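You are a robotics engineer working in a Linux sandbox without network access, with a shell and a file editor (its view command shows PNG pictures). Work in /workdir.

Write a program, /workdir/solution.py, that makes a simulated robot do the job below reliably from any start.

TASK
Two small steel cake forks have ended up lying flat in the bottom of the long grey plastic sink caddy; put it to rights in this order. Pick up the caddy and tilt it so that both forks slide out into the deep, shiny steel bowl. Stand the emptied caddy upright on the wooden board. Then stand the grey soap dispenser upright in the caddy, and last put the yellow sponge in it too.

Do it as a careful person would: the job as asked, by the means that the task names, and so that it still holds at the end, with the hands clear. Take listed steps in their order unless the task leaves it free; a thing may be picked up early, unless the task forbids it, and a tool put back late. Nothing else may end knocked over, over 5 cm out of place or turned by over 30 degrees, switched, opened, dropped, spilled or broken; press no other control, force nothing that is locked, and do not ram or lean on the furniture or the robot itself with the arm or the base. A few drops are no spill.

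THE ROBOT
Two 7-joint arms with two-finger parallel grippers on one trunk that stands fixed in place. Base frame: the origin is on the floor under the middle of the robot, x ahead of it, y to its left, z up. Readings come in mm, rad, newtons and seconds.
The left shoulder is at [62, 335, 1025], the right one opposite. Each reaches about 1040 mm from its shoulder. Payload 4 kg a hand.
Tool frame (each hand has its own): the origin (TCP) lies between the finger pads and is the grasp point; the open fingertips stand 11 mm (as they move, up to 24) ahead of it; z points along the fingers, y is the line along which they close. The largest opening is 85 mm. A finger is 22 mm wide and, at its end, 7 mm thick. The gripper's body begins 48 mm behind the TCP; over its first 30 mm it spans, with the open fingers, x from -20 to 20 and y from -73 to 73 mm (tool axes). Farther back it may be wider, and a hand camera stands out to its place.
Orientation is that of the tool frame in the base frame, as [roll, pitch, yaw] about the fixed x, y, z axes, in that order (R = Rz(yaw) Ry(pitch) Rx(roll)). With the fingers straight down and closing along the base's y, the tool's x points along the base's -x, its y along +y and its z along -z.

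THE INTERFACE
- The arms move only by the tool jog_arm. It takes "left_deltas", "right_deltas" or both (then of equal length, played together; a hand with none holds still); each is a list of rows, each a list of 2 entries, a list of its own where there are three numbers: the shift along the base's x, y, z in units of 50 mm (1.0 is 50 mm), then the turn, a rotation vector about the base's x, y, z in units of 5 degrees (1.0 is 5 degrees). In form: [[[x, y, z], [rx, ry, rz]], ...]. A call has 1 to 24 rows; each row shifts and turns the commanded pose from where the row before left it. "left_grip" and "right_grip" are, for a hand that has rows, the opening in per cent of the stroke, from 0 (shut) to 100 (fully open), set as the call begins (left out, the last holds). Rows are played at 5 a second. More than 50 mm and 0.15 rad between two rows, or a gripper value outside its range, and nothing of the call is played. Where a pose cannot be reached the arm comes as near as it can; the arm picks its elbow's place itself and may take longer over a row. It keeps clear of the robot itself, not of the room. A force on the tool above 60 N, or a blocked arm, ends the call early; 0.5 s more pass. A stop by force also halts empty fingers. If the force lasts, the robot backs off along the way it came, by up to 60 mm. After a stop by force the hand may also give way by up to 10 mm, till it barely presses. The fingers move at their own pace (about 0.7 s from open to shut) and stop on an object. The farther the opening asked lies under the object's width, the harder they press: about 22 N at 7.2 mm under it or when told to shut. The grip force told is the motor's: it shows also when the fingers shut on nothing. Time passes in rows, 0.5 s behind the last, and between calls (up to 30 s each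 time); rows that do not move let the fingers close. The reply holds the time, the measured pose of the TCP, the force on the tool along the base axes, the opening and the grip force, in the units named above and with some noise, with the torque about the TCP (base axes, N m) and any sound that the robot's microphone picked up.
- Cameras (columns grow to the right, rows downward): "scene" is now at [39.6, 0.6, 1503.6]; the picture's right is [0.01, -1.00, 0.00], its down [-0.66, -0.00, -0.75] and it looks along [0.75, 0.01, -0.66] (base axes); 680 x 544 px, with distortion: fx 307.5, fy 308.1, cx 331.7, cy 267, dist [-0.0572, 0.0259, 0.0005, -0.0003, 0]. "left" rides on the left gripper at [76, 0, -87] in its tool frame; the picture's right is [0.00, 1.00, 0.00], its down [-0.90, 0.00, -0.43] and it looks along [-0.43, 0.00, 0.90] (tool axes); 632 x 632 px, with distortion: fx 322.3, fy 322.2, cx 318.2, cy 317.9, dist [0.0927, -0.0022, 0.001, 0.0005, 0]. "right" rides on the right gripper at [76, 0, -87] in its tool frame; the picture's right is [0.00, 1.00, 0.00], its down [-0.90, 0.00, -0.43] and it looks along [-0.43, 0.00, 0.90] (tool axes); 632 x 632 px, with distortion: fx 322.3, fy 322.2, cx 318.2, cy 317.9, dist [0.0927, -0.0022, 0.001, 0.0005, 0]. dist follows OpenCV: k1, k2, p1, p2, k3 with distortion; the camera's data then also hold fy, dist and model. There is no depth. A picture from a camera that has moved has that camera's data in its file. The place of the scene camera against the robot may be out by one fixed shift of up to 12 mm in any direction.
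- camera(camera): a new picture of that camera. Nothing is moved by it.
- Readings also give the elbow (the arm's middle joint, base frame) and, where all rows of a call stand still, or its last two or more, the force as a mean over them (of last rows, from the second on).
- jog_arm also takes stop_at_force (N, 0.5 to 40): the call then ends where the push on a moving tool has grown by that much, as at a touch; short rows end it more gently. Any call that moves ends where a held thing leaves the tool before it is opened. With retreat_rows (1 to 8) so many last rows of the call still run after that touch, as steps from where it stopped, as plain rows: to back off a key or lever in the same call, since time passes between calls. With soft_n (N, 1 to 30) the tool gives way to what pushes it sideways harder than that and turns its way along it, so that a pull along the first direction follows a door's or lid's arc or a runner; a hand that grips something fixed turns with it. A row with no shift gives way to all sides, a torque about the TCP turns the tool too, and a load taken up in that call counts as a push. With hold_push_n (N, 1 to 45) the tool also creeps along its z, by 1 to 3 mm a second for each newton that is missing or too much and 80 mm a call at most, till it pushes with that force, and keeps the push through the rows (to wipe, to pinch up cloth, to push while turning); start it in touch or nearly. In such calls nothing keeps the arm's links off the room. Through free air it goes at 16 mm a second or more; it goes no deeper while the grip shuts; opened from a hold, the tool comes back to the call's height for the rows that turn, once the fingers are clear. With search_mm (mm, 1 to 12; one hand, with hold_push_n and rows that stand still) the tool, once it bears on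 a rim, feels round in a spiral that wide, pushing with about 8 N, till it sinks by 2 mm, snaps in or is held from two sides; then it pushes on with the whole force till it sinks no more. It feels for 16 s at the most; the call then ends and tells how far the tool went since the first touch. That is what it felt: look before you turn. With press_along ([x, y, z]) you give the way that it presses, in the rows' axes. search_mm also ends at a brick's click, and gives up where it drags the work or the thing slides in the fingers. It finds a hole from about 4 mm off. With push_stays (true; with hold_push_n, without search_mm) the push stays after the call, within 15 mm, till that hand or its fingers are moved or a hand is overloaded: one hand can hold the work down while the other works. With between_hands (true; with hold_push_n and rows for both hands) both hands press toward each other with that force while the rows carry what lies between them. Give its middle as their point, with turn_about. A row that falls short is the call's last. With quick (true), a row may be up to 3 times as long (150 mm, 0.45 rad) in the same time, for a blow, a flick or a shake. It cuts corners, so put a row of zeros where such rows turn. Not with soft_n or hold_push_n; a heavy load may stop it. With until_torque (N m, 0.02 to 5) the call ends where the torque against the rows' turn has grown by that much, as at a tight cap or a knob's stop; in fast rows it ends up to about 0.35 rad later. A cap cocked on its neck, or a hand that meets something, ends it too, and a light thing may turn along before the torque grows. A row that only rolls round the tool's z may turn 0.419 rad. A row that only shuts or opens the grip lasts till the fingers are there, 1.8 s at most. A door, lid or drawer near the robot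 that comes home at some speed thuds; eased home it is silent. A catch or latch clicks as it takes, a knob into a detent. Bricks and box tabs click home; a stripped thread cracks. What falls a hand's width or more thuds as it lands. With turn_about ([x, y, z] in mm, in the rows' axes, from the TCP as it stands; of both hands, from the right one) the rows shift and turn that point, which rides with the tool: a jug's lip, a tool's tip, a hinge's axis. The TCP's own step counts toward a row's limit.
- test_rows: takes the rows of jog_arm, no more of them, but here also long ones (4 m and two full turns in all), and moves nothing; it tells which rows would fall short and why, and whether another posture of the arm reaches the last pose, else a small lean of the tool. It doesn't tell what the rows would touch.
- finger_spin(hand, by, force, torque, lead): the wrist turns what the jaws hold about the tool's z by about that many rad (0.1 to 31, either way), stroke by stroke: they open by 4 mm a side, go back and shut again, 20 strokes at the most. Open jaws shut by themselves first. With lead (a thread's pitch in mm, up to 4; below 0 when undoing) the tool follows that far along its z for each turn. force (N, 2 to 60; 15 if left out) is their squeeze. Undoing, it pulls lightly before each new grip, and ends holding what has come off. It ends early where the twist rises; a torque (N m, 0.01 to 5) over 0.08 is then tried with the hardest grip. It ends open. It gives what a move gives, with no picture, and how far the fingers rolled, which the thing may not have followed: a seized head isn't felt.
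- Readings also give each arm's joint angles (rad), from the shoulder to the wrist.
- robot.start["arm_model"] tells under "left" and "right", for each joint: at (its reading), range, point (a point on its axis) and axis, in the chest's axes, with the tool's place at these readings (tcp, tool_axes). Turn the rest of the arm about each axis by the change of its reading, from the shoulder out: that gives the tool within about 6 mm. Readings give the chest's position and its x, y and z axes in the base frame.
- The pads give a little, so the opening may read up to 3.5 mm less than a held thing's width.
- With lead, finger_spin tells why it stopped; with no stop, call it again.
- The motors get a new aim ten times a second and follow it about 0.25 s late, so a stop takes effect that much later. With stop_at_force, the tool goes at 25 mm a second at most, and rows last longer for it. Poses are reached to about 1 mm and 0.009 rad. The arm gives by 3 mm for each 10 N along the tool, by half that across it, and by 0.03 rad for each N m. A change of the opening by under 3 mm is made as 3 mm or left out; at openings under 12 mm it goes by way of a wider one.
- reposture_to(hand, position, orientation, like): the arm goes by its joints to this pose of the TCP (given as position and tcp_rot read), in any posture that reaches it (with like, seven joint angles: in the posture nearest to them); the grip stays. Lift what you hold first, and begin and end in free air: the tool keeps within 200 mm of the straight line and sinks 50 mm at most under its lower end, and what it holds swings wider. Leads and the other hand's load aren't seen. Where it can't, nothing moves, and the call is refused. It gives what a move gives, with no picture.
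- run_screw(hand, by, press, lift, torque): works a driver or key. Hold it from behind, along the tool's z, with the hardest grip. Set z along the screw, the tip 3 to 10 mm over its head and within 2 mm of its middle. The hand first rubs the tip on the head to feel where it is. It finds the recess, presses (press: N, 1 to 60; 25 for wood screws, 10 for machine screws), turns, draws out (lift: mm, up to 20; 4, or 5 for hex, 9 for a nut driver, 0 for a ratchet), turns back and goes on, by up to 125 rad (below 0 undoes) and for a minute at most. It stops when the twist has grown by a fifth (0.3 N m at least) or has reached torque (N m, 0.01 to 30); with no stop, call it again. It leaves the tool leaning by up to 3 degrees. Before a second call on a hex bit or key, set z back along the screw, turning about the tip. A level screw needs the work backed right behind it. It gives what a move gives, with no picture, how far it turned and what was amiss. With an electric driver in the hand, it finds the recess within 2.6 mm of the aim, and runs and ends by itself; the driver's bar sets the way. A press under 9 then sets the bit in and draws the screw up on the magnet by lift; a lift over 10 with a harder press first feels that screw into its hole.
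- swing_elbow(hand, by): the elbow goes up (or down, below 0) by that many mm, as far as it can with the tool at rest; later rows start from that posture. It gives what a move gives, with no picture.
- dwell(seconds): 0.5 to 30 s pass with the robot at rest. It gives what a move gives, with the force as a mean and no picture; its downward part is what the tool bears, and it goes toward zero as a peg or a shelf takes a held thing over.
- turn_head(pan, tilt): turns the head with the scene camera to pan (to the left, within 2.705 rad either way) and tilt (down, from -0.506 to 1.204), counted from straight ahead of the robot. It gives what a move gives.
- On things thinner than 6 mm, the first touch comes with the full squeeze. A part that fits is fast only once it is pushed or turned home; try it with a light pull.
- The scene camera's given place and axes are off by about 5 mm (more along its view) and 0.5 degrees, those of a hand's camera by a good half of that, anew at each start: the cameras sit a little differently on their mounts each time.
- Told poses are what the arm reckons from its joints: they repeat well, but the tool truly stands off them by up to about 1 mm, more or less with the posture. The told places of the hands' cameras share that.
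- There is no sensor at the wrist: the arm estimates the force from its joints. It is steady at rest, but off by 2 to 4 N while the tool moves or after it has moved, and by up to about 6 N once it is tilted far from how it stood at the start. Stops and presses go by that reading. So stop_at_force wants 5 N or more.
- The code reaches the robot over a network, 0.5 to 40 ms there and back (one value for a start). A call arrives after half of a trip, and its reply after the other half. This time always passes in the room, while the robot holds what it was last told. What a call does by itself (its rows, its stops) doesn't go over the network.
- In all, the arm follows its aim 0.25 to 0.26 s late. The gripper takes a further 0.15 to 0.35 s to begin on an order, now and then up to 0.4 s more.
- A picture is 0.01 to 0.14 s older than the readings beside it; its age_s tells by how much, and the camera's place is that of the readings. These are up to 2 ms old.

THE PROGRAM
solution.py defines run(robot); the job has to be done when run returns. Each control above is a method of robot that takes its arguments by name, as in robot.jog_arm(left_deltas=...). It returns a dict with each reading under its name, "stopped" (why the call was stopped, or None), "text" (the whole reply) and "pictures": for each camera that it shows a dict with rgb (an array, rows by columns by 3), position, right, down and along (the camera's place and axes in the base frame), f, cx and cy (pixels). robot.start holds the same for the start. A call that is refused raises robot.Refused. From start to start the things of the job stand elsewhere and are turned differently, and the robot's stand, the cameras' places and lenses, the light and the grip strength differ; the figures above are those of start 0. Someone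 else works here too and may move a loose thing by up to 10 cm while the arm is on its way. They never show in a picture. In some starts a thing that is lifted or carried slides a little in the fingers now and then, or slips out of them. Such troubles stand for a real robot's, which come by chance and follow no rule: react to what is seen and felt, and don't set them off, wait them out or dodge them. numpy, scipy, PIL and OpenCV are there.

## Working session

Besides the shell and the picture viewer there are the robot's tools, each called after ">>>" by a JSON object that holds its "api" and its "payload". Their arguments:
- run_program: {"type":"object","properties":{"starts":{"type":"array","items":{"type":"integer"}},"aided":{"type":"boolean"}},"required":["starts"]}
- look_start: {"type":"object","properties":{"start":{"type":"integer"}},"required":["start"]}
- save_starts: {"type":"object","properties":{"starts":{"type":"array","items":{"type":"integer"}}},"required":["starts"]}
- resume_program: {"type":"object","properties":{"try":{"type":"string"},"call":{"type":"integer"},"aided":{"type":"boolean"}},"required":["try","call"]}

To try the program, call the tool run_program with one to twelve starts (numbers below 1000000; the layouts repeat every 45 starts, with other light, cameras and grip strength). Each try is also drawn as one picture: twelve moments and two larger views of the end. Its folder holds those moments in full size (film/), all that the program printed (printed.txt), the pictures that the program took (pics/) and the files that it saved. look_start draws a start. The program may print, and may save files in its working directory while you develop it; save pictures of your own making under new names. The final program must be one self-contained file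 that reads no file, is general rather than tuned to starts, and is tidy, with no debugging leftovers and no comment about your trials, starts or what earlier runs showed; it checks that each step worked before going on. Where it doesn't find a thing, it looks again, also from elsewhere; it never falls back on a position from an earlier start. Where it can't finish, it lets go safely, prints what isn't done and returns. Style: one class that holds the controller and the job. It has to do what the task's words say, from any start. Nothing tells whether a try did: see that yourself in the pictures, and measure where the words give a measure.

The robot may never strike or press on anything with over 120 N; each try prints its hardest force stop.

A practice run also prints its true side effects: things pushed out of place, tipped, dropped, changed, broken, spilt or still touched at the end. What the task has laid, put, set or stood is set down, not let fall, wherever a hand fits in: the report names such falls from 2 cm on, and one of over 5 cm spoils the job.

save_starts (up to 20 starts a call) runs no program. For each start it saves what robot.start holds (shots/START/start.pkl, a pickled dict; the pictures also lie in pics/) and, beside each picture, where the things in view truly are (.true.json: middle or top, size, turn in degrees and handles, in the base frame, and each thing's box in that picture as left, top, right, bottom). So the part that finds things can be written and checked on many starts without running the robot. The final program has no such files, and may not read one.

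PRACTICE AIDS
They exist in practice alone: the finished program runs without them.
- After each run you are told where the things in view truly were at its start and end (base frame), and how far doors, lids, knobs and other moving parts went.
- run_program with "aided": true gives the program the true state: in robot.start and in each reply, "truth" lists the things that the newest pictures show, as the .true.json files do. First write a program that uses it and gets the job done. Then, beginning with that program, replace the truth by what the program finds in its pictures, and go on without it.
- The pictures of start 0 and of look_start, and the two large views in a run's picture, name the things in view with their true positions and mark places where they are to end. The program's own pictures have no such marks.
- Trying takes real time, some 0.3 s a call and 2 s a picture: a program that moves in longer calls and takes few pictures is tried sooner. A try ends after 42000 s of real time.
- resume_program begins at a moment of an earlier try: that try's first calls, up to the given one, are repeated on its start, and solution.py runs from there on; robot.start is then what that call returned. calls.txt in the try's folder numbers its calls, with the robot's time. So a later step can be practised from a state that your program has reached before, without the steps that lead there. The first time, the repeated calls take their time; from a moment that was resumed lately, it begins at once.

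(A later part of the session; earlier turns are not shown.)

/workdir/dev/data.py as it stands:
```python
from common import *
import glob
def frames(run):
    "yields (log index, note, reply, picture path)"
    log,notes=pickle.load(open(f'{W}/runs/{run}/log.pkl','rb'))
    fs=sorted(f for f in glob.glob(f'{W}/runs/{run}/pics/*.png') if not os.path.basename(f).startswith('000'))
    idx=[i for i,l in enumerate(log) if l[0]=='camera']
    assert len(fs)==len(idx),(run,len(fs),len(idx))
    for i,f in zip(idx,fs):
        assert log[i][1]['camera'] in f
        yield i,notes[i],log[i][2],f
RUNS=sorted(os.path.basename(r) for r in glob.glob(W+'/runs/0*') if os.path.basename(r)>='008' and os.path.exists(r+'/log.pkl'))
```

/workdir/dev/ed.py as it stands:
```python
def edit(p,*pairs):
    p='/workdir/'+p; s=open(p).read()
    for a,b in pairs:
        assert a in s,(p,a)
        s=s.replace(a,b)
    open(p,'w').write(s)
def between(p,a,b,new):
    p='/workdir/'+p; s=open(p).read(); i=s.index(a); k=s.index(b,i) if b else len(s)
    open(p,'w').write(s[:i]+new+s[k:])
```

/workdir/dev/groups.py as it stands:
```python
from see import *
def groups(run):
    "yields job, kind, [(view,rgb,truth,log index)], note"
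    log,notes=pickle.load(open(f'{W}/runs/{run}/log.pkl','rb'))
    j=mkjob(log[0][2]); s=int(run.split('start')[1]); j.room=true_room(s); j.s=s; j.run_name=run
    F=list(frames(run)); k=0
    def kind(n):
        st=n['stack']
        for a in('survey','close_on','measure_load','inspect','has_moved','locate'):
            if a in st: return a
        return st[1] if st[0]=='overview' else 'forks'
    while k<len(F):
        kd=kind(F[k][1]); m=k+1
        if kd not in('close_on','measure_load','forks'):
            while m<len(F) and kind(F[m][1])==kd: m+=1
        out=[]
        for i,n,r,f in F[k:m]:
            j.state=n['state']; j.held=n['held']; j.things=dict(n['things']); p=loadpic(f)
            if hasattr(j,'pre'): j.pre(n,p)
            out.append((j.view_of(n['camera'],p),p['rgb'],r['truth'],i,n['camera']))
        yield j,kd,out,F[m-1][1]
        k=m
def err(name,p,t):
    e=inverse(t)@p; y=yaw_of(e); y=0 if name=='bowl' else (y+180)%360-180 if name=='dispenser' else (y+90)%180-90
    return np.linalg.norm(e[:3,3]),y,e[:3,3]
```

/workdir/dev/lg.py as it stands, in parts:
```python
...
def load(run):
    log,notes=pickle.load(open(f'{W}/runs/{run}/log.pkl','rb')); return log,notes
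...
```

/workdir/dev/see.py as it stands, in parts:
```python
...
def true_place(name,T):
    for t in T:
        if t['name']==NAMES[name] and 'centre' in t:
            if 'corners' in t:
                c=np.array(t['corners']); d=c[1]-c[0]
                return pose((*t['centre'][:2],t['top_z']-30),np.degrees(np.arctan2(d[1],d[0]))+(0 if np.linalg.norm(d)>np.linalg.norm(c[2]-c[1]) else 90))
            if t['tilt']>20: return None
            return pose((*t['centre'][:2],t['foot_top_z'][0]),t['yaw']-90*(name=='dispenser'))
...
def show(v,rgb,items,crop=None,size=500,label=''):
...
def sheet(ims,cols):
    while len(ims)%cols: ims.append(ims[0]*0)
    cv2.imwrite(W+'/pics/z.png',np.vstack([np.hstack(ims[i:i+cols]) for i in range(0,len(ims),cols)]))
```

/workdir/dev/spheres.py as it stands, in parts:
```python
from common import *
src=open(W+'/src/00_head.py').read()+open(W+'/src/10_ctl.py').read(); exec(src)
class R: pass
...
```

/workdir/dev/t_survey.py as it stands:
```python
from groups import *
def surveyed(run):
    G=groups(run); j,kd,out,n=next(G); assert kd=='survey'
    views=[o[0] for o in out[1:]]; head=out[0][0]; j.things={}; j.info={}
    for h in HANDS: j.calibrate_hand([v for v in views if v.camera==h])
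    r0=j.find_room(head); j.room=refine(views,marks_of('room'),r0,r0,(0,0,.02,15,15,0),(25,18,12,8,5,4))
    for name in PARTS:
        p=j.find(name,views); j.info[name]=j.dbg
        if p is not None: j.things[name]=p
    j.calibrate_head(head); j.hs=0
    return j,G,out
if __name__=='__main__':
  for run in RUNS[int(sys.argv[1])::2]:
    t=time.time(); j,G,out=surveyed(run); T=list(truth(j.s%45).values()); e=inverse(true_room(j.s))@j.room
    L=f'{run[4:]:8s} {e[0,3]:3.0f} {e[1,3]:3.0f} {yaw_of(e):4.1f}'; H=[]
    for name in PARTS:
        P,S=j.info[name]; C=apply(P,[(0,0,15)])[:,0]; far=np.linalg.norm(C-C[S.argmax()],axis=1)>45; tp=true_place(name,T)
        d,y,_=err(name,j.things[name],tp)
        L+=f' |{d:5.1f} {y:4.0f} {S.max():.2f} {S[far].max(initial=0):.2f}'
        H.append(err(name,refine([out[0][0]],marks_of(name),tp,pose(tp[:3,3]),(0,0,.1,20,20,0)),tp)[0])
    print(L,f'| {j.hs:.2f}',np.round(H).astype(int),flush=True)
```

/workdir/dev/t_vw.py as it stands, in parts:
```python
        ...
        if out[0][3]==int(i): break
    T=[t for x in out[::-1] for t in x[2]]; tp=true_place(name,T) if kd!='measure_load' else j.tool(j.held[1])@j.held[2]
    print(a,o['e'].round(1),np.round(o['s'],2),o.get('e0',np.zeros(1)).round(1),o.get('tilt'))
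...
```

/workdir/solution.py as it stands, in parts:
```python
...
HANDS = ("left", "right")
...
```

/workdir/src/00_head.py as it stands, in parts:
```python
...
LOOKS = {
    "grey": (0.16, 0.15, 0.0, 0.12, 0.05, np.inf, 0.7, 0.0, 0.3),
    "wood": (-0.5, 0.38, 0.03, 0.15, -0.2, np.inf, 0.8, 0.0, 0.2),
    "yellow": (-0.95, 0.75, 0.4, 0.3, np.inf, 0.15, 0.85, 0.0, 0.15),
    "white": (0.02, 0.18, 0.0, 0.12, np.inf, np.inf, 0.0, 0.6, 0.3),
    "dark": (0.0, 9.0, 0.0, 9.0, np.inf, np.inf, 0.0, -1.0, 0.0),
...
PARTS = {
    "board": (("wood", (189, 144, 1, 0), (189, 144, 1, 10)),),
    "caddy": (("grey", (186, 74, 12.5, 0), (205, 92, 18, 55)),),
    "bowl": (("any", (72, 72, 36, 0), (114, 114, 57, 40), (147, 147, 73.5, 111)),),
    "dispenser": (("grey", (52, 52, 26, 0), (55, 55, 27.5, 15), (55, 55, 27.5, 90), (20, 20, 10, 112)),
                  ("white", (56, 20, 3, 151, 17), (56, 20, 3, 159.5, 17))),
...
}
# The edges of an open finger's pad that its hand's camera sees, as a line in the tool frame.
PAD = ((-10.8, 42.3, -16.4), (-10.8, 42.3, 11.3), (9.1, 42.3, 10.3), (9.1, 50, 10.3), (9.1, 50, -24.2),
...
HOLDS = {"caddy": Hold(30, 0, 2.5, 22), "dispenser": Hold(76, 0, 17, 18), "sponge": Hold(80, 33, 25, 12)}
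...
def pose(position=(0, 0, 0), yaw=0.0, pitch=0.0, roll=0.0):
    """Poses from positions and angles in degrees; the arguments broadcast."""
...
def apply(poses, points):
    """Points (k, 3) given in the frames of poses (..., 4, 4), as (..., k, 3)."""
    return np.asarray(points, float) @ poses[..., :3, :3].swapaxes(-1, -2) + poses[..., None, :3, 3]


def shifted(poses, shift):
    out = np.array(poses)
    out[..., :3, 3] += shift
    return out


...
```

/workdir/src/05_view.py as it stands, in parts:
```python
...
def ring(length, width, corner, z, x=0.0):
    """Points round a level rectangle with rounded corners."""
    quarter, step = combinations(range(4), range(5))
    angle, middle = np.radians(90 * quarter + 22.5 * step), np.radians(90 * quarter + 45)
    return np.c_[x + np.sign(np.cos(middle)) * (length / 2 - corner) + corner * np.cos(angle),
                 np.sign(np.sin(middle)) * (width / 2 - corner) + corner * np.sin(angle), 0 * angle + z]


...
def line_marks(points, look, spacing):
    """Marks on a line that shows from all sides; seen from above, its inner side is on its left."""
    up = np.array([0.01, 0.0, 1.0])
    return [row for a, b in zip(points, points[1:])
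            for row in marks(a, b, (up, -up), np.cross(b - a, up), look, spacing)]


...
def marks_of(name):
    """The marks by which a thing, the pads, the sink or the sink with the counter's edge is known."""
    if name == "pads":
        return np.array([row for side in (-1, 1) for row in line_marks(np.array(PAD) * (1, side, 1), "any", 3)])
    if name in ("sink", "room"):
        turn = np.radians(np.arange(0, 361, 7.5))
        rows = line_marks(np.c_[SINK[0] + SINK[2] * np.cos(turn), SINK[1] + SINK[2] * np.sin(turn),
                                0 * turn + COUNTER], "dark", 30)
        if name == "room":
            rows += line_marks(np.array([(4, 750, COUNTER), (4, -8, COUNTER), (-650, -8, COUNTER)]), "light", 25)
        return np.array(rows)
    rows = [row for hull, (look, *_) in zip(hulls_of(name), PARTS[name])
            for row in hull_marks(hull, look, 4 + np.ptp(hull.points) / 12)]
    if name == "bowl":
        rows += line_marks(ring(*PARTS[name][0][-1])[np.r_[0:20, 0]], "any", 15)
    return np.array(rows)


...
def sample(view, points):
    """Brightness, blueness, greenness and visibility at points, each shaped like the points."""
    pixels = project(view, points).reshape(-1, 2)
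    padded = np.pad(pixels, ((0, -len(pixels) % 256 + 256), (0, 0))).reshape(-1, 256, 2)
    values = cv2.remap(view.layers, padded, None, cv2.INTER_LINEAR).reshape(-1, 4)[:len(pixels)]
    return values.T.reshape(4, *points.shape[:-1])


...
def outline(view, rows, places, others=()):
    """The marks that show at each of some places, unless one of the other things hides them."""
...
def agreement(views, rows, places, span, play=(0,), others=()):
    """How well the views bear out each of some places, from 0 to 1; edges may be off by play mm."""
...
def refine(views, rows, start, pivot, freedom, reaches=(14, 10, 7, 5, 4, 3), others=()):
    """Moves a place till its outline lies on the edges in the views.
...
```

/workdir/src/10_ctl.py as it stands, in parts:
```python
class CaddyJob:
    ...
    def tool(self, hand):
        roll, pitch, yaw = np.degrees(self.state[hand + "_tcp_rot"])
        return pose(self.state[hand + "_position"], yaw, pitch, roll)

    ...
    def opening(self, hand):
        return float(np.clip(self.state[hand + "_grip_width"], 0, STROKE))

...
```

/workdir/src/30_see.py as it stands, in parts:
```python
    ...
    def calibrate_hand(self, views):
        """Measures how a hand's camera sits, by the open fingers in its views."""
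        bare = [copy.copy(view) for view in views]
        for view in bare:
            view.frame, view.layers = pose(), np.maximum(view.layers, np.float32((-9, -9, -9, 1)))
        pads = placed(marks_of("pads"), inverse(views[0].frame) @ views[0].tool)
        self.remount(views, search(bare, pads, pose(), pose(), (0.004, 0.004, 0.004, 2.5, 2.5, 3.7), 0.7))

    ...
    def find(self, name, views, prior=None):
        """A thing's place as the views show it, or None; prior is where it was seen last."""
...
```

View /workdir/pics/z.png

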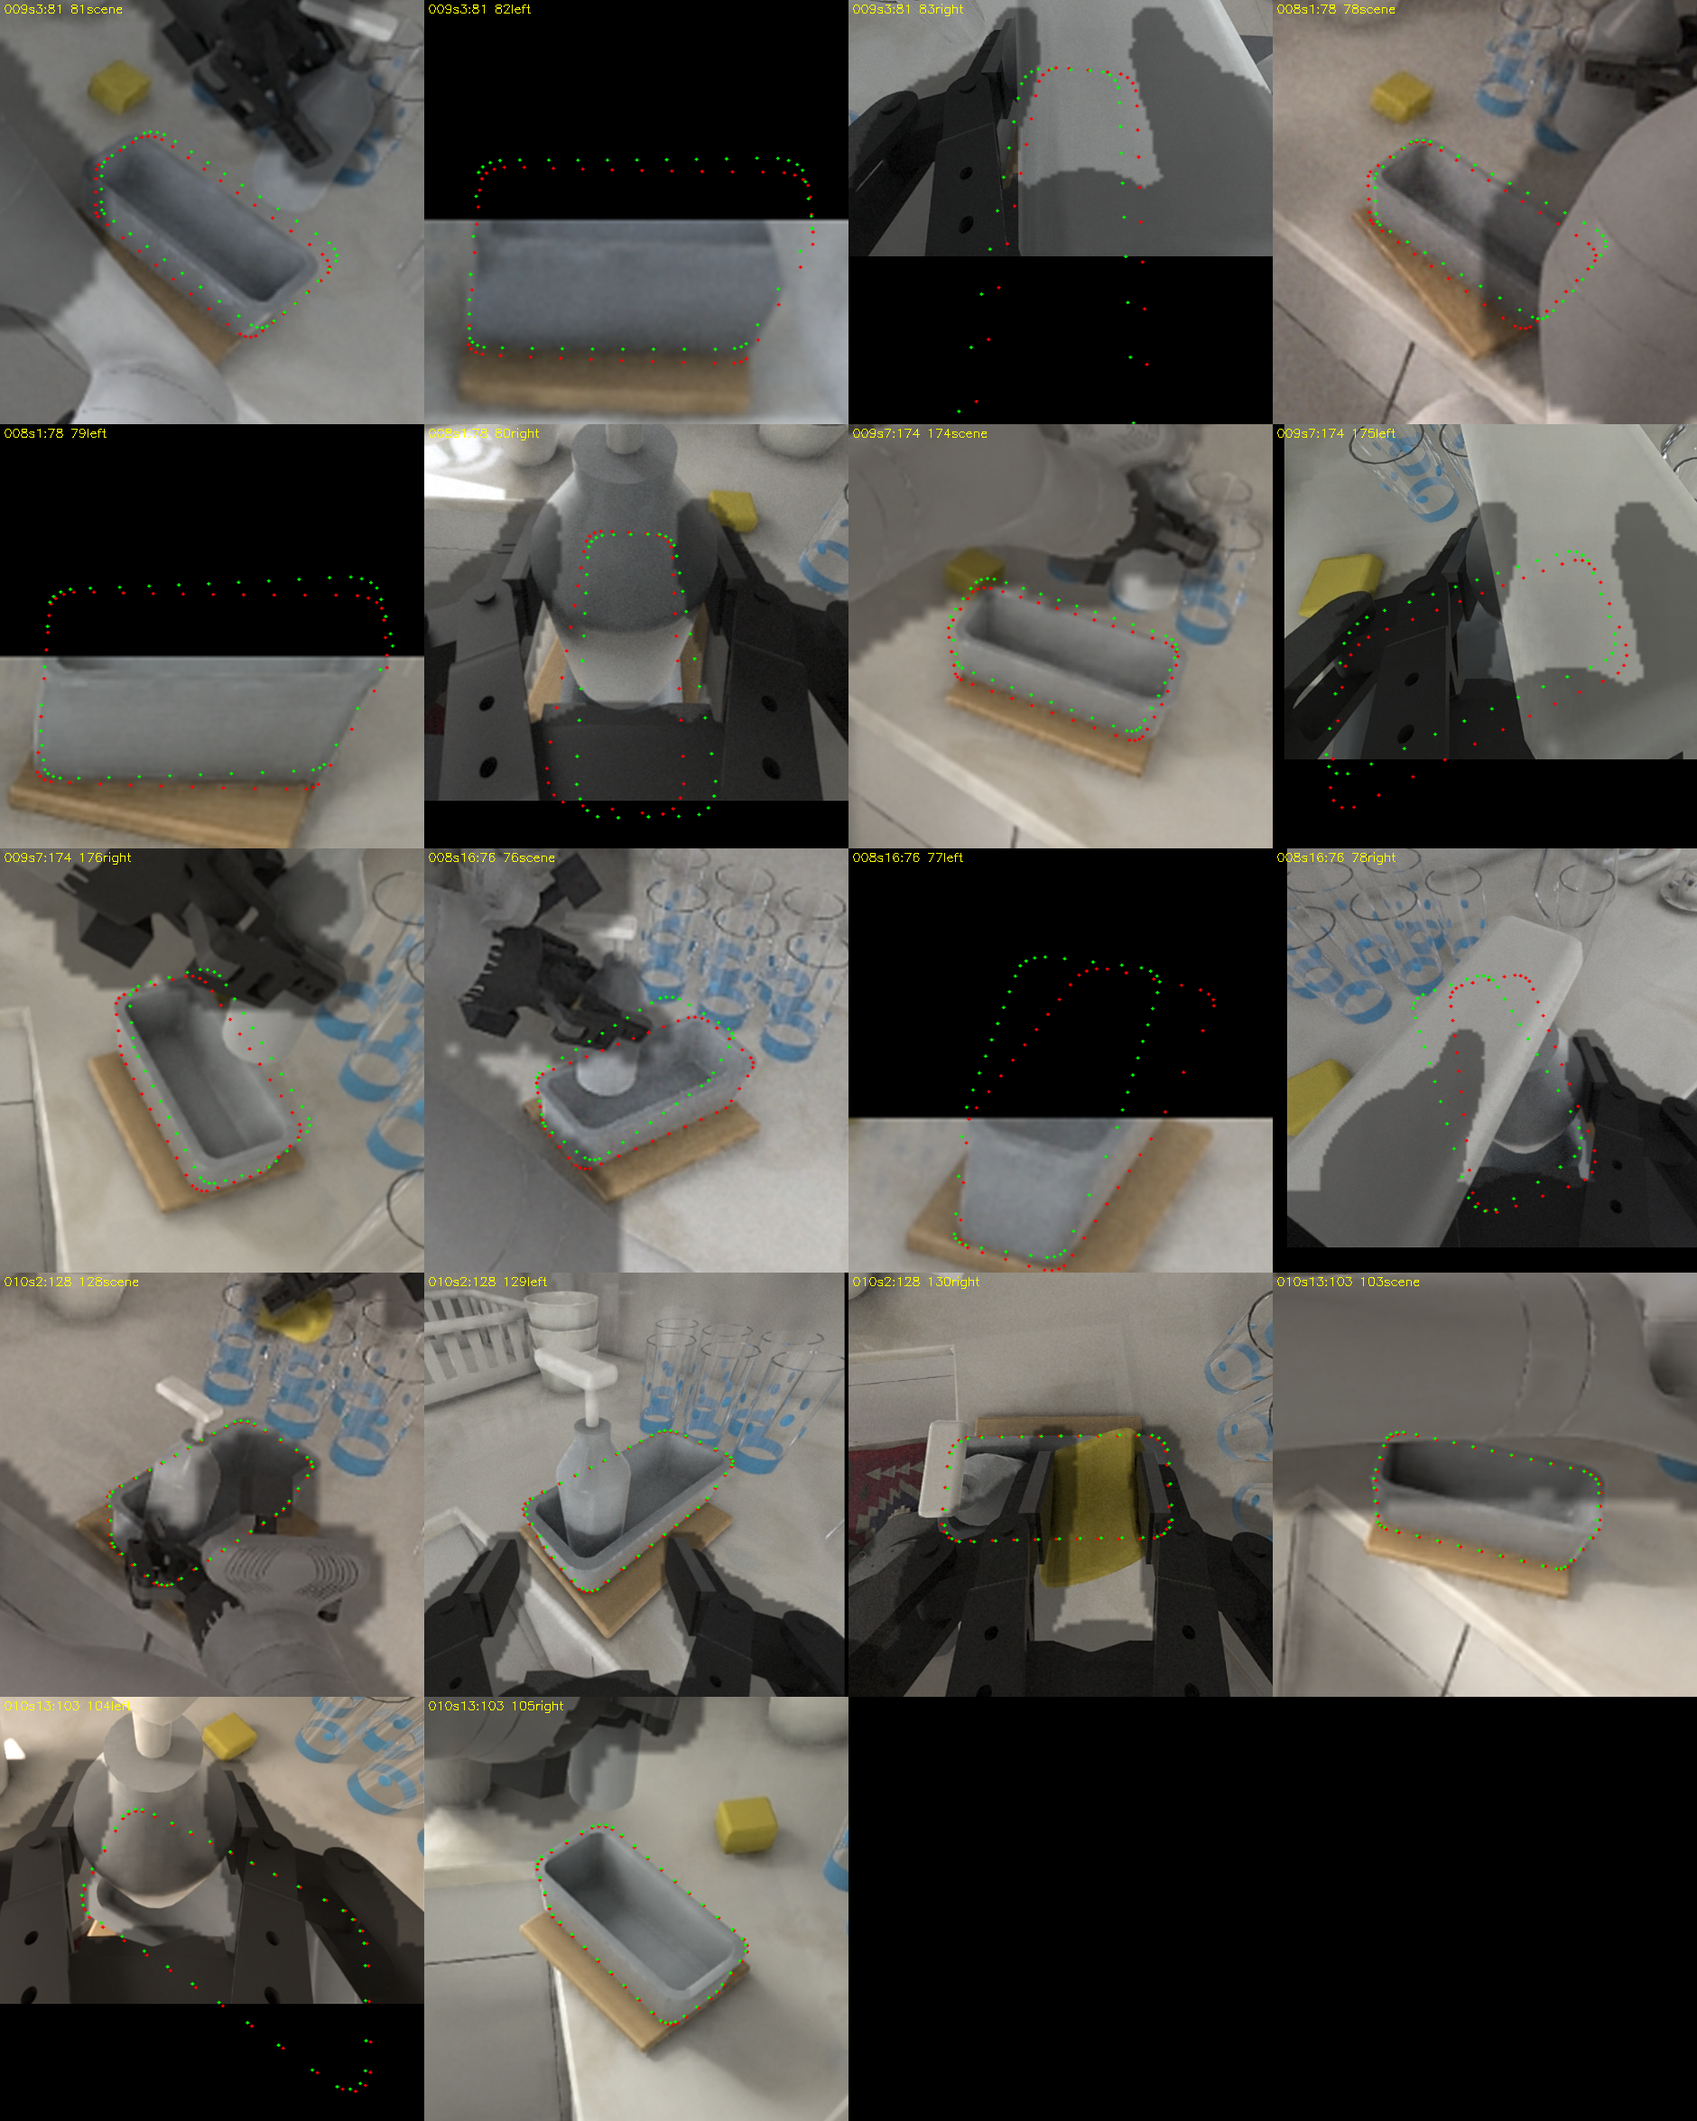

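```bash
cd /workdir/dev; export OMP_NUM_THREADS=1; cat > t_rim.py <<'EOF'
from groups import *
D=[]
for run in RUNS[::2]:
    G=groups(run); j,kd,out,n=next(G)
    for h in HANDS: j.calibrate_hand([x[0] for x in out if x[4]==h])
    k=0
    for j,kd,out,n in G:
        if kd not in('close_on','inspect'): continue
        v,rgb,T,i,cam=out[0]; tp=true_place('caddy',T)
        if tp is None or np.linalg.norm(v.frame[:3,3]-tp[:3,3])>400 or k>3: continue
        k+=1; D.append((v,refine([v],marks_of('caddy'),tp,pose(tp[:3,3]),(0,0,.01,2,2,1),(4,3,3))))
print(len(D))
def sc(p,look):
    R=np.array(line_marks(ring(*p)[np.r_[0:20,0]],look,15)); return np.mean([agreement([v],R,q[None],1.5)[0] for v,q in D])
for look in('dark','any'):
    p=np.array([191,79,12,54.]); best=sc(p,look)
    for st in(2,1,.5):
        for k in range(4):
            for sg in(1,-1):
                while True:
                    q=p.copy(); q[k]+=sg*st; s=sc(q,look)
                    if s>best+1e-4: p,best=q,s
                    else: break
    print(look,p,best)
EOF
python t_rim.py
```

```text
39
dark [182.5  71.5   6.   53. ] 0.7196934481648489
any [182.5  71.5  13.   53. ] 0.72359114197333
```

```bash
cd /workdir/dev; export OMP_NUM_THREADS=1; python3 - <<'EOF'
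from ed import *
edit('src/00_head.py',('''    "wood": (''','''    "hollow": (0.14, 0.2, 0.0, 0.12, 0.05, np.inf, 0.0, -0.9, 0.0),
    "pale": (0.14, 0.17, 0.0, 0.12, 0.05, np.inf, 0.7, 0.0, 0.3),
    "wood": ('''),('"dispenser": (("grey"','"dispenser": (("pale"'),('"grey": (0.16, 0.15,','"grey": (0.14, 0.18,'),
('''# The edges of an open''','''RIMS = {"caddy": ("hollow", (183, 72, 9, 53)), "bowl": ("any", (147, 147, 73.5, 111))}
# The edges of an open'''))
edit('src/05_view.py',('''    if name == "bowl":
        rows += line_marks(ring(*PARTS[name][0][-1])[np.r_[0:20, 0]], "any", 15)
''','''    if name in RIMS:
        look, size = RIMS[name]
        rows += line_marks(ring(*size)[np.r_[0:20, 0]], look, 20)
'''))
EOF
cat > t_collect.py <<'EOF'
from t_survey import *
from t_all2 import *
LK=list(LOOKS); LA=np.array([np.where(np.isinf(LOOKS[k]),99,LOOKS[k]) for k in LK])
def raw(views,rows,P,others):
    out=[]
    for vi,view in enumerate(views):
        line=outline(view,rows,P,others); span=np.maximum(2.5,1.5*line.pixel)[:,None,None]; offsets=np.array([[-1.5,1.5]])
        middles=line.points[:,None]+line.outward[:,None]*offsets[...,None]; across,along=line.outward[:,None]*span,line.along[:,None]*span
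        c=np.array([[sample(view,middles+a*across+b*along) for b in(-1,1)] for a in(-1,1)])
        shown=(c[:,:,3].min((0,1))>.99).all(1)&line.clear; lk=np.abs(np.where(np.isinf(line.looks.T),99,line.looks.T)[:,None]-LA).sum(2).argmin(1)
        ins=c[0].mean(0); st=(c[0]-c[1]).mean(0); dr=(c[:,0]-c[:,1]).mean(0)
        out.append(dict(index=line.index[shown],w=(line.length/line.pixel.clip(1))[shown],lk=lk[shown],f=np.concatenate([ins[:3],st[:3],dr[:3]])[:,shown].astype(np.float16),tot=np.bincount(line.index,line.length,len(P))/len(views)))
    return dict(index=np.concatenate([o['index'] for o in out]).astype(np.int8),w=np.concatenate([o['w'] for o in out]).astype(np.float32),lk=np.concatenate([o['lk'] for o in out]).astype(np.int8),f=np.concatenate([o['f'] for o in out],1),tot=sum(o['tot'] for o in out))
OUT=[]; rng=np.random.default_rng(0)
for run in RUNS[int(sys.argv[1])::2]:
    j,G,out0=surveyed(run); seen={}
    import itertools
    for j,kd,out,n in itertools.chain([(j,'survey',out0,None)],G):
        if kd in('measure_load','forks'): continue
        seen[kd]=seen.get(kd,0)+1
        if seen[kd]>(2 if kd=='errand' else 4): continue
        views=[o[0] for o in out]; T=[t for o in out[::-1] for t in o[2]]; cam=out[0][4]
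        if j.held: j.things[j.held[0]]=j.tool(j.held[1])@j.held[2]
        names=['caddy','dispenser']
        if kd=='close_on': names=[k for k in [min(HOLDS,key=lambda k:abs(HOLDS[k].wide-j.opening(cam)))] if k!='sponge']
        elif kd in('pour','deliver'): names=[] if j.held[0]=='caddy' else ['caddy']
        for name in names:
            prior=j.things.pop(name,None); tp=true_place(name,T); j.dbg=None; j.find(name,views); others=list(j.things.items())
            if prior is not None: j.things[name]=prior
            if tp is None or j.dbg is None: continue
            rows=marks_of(name); tp=refine(views,rows,tp,pose(tp[:3,3]),(0,0,.02,2,2,0),(5,4,3),others)
            P=j.dbg[0]; d=np.linalg.norm(apply(P,[(0,0,50)])[:,0]-apply(tp,[(0,0,50)]),axis=1); far=P[d>25]
            a=rng.uniform(0,6.28,200); near=shifted(tp@pose(yaw=rng.normal(0,3,200)),np.c_[np.cos(a),np.sin(a),0*a]*rng.uniform(9,25,(200,1)))
            near=near[np.argsort(-agreement(views,rows,near,2.5,(-1.5,1.5),others))[:4]]
            OUT.append(dict(run=run,i=out[0][3],kd=kd,name=name,nfar=len(far),**raw(views,rows,np.concatenate([tp[None],near,far]),others)))
    pickle.dump(OUT,open(f'/tmp/col{sys.argv[1]}.pkl','wb'))
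EOF
echo "" > t_all2.py
(timeout 575 python t_collect.py 0 > /tmp/a.txt 2>&1 & timeout 575 python t_collect.py 1 > /tmp/b.txt 2>&1; wait); tail -n 5 /tmp/a.txt /tmp/b.txt; ls -la /tmp/col*
cat > t_learn.py <<'EOF'
from see import *
O=sum([pickle.load(open(f'/tmp/col{k}.pkl','rb')) for k in(0,1)],[]); LK=list(LOOKS)
for lk in('grey','hollow','pale','white'):
    for lab,sel in(('true',lambda o:o['index']==0),('far',lambda o:o['index']>4)):
        F=np.concatenate([o['f'][:,sel(o)&(o['lk']==LK.index(lk)),0] for o in O],1).astype(float)
        print(lk,lab,F.shape[1],*[f"{n} {np.percentile(F[k],(5,25,50,75,95)).round(2)}" for k,n in((1,'blue'),(2,'green'),(3,'dB'),(4,'dblue'))])
EOF
python t_learn.py
```

```text
==> /tmp/a.txt <==

==> /tmp/b.txt <==
-rw-r--r-- 1 agent agent 6593783 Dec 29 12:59 /tmp/col0.pkl
-rw-r--r-- 1 agent agent 7250809 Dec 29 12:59 /tmp/col1.pkl
grey true 17007 blue [-0.07  0.08  0.13  0.14  0.15] green [-0.02 -0.01 -0.01 -0.    0.  ] dB [-0.33 -0.15 -0.01  0.14  0.42] dblue [0.04 0.08 0.1  0.23 0.42]
grey far 18552 blue [-0.11 -0.    0.08  0.14  0.16] green [-0.02 -0.01 -0.01  0.    0.01] dB [-0.26 -0.08 -0.01  0.08  0.34] dblue [-0.02  0.    0.02  0.11  0.39]
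hollow true 14819 blue [0.09 0.14 0.15 0.16 0.18] green [-0.02 -0.01 -0.01 -0.    0.01] dB [-0.8  -0.44 -0.24 -0.12 -0.  ] dblue [-0.04 -0.    0.01  0.02  0.04]
hollow far 16178 blue [-0.09  0.02  0.13  0.15  0.18] green [-0.02 -0.01 -0.01  0.    0.03] dB [-0.65 -0.26 -0.08 -0.01  0.11] dblue [-0.07 -0.01  0.    0.02  0.05]
pale true 8684 blue [0.04 0.07 0.09 0.11 0.14] green [-0.02 -0.01 -0.01 -0.    0.  ] dB [-0.34 -0.05  0.1   0.28  0.93] dblue [-0.03  0.01  0.04  0.07  0.09]
pale far 36297 blue [-0.01  0.08  0.13  0.14  0.16] green [-0.02 -0.01 -0.01 -0.    0.01] dB [-0.3  -0.09 -0.01  0.06  0.28] dblue [-0.02 -0.    0.01  0.06  0.19]
white true 6112 blue [-0.01  0.01  0.02  0.03  0.06] green [-0.01 -0.   -0.    0.    0.01] dB [0.02 0.15 0.27 0.43 0.75] dblue [-0.16 -0.01  0.01  0.02  0.05]
white far 25881 blue [-0.04 -0.    0.03  0.12  0.16] green [-0.02 -0.01 -0.    0.    0.01] dB [-0.13 -0.01  0.03  0.14  0.47] dblue [-0.08 -0.01  0.    0.01  0.08]
```

```bash
cd /workdir/dev; export OMP_NUM_THREADS=1; cat > t_learn.py <<'EOF'
from see import *
O=sum([pickle.load(open(f'/tmp/col{k}.pkl','rb')) for k in(0,1)],[]); LK=list(LOOKS); name=sys.argv[1]
O=[o for o in O if o['name']==name]; K=12
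idx=np.concatenate([o['index'].astype(int)+K*k for k,o in enumerate(O)]); w=np.concatenate([o['w'] for o in O]); lk=np.concatenate([o['lk'] for o in O]); F=np.concatenate([o['f'] for o in O],1).astype(np.float32)
tot=np.array([np.pad(o['tot'],(0,K-len(o['tot'])),constant_values=1e9) for o in O]); seen=np.bincount(idx,w,K*len(O)).reshape(-1,K)
parts=[('grey','hollow'),('pale','white')][name=='dispenser']; M=[lk==LK.index(p) for p in parts]; Fs=[F[:,m] for m in M]
def scores(p):
    good=0
    for k,(m,f) in enumerate(zip(M,Fs)):
        mid,half,hs,wh,wb,wa=p[6*k:6*k+6]; sb,kd,doubt=p[12:15]
        b=f[3]/np.sqrt(f[3]**2+(kd*f[6])**2+sb**2); h=f[4]/np.sqrt(f[4]**2+(kd*f[7])**2+hs**2)
        v=(wh*h+wb*b+wa*abs(b))*(3-3*np.maximum(abs(f[1]-mid)/half,abs(f[2])/.12)).clip(0,1)
        good=good+np.bincount(idx[m],w[m]*v.max(1),K*len(O)).reshape(-1,K)
    return good/(seen+doubt*tot)
def loss(p):
    S=scores(p); t,n,f=S[:,0],S[:,1:5].max(1),S[:,5:].max(1); sc=np.median(t); t,n,f=t/sc,n/sc,f/sc; sp=lambda x:np.logaddexp(0,x/.05).mean()
    return sp(n-t)+sp(f-t)+min(sp(T-t)+sp(f-T) for T in np.arange(.5,.9,.02))
def rep(p):
    S=scores(p); t,n,f=S[:,0],S[:,1:5].max(1),S[:,5:].max(1)
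    print(p.round(3).tolist(),round(loss(p),3),'\n true',np.percentile(t,(0,2,10,50)).round(2),'far',np.percentile(f,(50,90,98,100)).round(2),'near margin',np.percentile(t-n,(0,2,10,50)).round(2),'far margin',np.percentile(t-f,(0,2,10,50)).round(2),[(O[k]['run'],O[k]['i'],O[k]['kd']) for k in np.argsort(t)[:5]],flush=True)
g=lambda n:[LOOKS[n][0],LOOKS[n][1],min(LOOKS[n][4],.05),*LOOKS[n][6:]]
p=np.array(g(parts[0])+g(parts[1])+[.1,2,.1]); st=np.array([.02,.02,.015,.1,.1,.1]*2+[.02,.5,.04]); rep(p); best=loss(p)
for it in range(5):
    for k in range(len(p)):
        if k in(12,13): continue
        for sg in(1,-1):
            while True:
                q=p.copy(); q[k]+=sg*st[k]/(1+(it>2))
                if k in(1,2,7,8,12,13,14) and q[k]<st[k]: break
                s=loss(q)
                if s<best-1e-3: p,best=q,s
                else: break
rep(p)
EOF
(python t_learn.py caddy > /tmp/a.txt 2>&1 & python t_learn.py dispenser > /tmp/b.txt 2>&1; wait); cat /tmp/a.txt /tmp/b.txt
```

```text
[0.14, 0.18, 0.05, 0.7, 0.0, 0.3, 0.14, 0.2, 0.05, 0.0, -0.9, 0.0, 0.1, 2.0, 0.1] 0.691 
 true [0.39 0.51 0.61 0.73] far [0.45 0.6  0.68 0.7 ] near margin [-0.11 -0.03  0.03  0.11] far margin [0.05 0.06 0.14 0.24] [('008_start16', 76, 'deliver'), ('010_start34', 83, 'deliver'), ('009_start3', 81, 'deliver'), ('010_start9', 82, 'deliver'), ('008_start30', 77, 'deliver')]
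[-0.0, 0.18, 0.035, 1.7, -0.1, 0.3, 0.22, 0.2, 0.05, 0.0, -0.8, 0.0, 0.1, 2.0, 0.06] 0.328 
 true [0.71 0.96 1.06 1.16] far [0.73 0.88 1.02 1.1 ] near margin [-0.13  0.    0.05  0.23] far margin [0.08 0.14 0.23 0.42] [('008_start16', 76, 'deliver'), ('010_start34', 83, 'deliver'), ('010_start13', 47, 'close_on'), ('010_start13', 28, 'close_on'), ('009_start34', 273, 'deliver')]
[0.14, 0.17, 0.05, 0.7, 0.0, 0.3, 0.02, 0.18, 0.05, 0.0, 0.6, 0.3, 0.1, 2.0, 0.1] 2.185 
 true [0.   0.28 0.38 0.59] far [0.42 0.49 0.51 0.55] near margin [-0.07 -0.03  0.02  0.08] far margin [-0.38 -0.15 -0.04  0.17] [('008_start8', 57, 'inspect'), ('008_start19', 58, 'inspect'), ('010_start10', 60, 'inspect'), ('008_start0', 56, 'inspect'), ('010_start34', 126, 'inspect')]
[0.16, 0.17, 0.088, 0.2, -0.05, 0.75, -0.06, 0.18, 0.065, 0.1, 0.7, 0.3, 0.1, 2.0, 0.04] 1.056 
 true [0.   0.36 0.57 0.64] far [0.45 0.52 0.58 0.67] near margin [-0.07  0.    0.06  0.13] far margin [-0.4  -0.18  0.09  0.19] [('008_start8', 57, 'inspect'), ('008_start19', 58, 'inspect'), ('008_start0', 56, 'inspect'), ('010_start10', 60, 'inspect'), ('009_start22', 61, 'inspect')]
```

```bash
cd /workdir/dev; export OMP_NUM_THREADS=1; python3 - <<'EOF'
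from ed import *
edit('src/00_head.py',('"grey": (0.14, 0.18, 0.0, 0.12, 0.05, np.inf, 0.7, 0.0, 0.3)','"grey": (0.08, 0.2, 0.0, 0.12, 0.04, np.inf, 0.85, 0.0, 0.15)'),
('"hollow": (0.14, 0.2, 0.0, 0.12, 0.05, np.inf, 0.0, -0.9, 0.0)','"hollow": (0.2, 0.18, 0.0, 0.12, np.inf, np.inf, 0.0, -0.6, 0.0)'),
('"pale": (0.14, 0.17, 0.0, 0.12, 0.05, np.inf, 0.7, 0.0, 0.3)','"pale": (0.12, 0.11, 0.0, 0.12, 0.06, np.inf, 0.35, 0.0, 0.65)'),
('"white": (0.02, 0.18, 0.0, 0.12, np.inf, np.inf, 0.0, 0.6, 0.3)','"white": (0.0, 0.11, 0.0, 0.12, np.inf, np.inf, 0.0, 0.75, 0.25)'))
EOF
cat > t_fp.py <<'EOF'
from t_survey import *
name=sys.argv[2]; R=[]
for run in RUNS[int(sys.argv[1])::4]:
    j,G,out0=surveyed(run); k=0
    for j,kd,out,n in G:
        if kd not in('inspect',): continue
        k+=1
        if k>2: break
        views=[o[0] for o in out]; T=[t for o in out[::-1] for t in o[2]]; prior=j.things.pop(name); tp=true_place(name,T); j.find(name,views,prior); P,S=j.dbg; j.things[name]=prior
        if tp is None: tp=prior
        d=np.linalg.norm(apply(P,[(0,0,50)])[:,0]-apply(tp,[(0,0,50)]),axis=1); f=np.where(d>25,S,0).argmax()
        c=apply(P[f],[(0,0,70)])[0]; best=max(out,key=lambda o:(sample(o[0],outline(o[0],marks_of(name),P[f][None]).points)[3]>.99).sum()/np.linalg.norm(o[0].frame[:3,3]-c))
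        R.append((S[f],show(best[0],best[1],[(marks_of(name),P[f],(0,255,0))],(c,300),380,f'{run} {best[3]} {S[f]:.2f} true {S[d<=25].max(initial=0):.2f}')))
pickle.dump(R,open(f'/tmp/fp{sys.argv[1]}.pkl','wb'))
EOF
(python t_fp.py 0 dispenser > /tmp/a.txt 2>&1 & python t_fp.py 1 dispenser > /tmp/b.txt 2>&1; wait); cat /tmp/a.txt /tmp/b.txt; python - <<'EOF'
from see import *
R=sorted(sum([pickle.load(open(f'/tmp/fp{k}.pkl','rb')) for k in(0,1)],[]),key=lambda r:-r[0]); sheet([r[1] for r in R[:15]],5)
EOF
```

```text
(no output)
```

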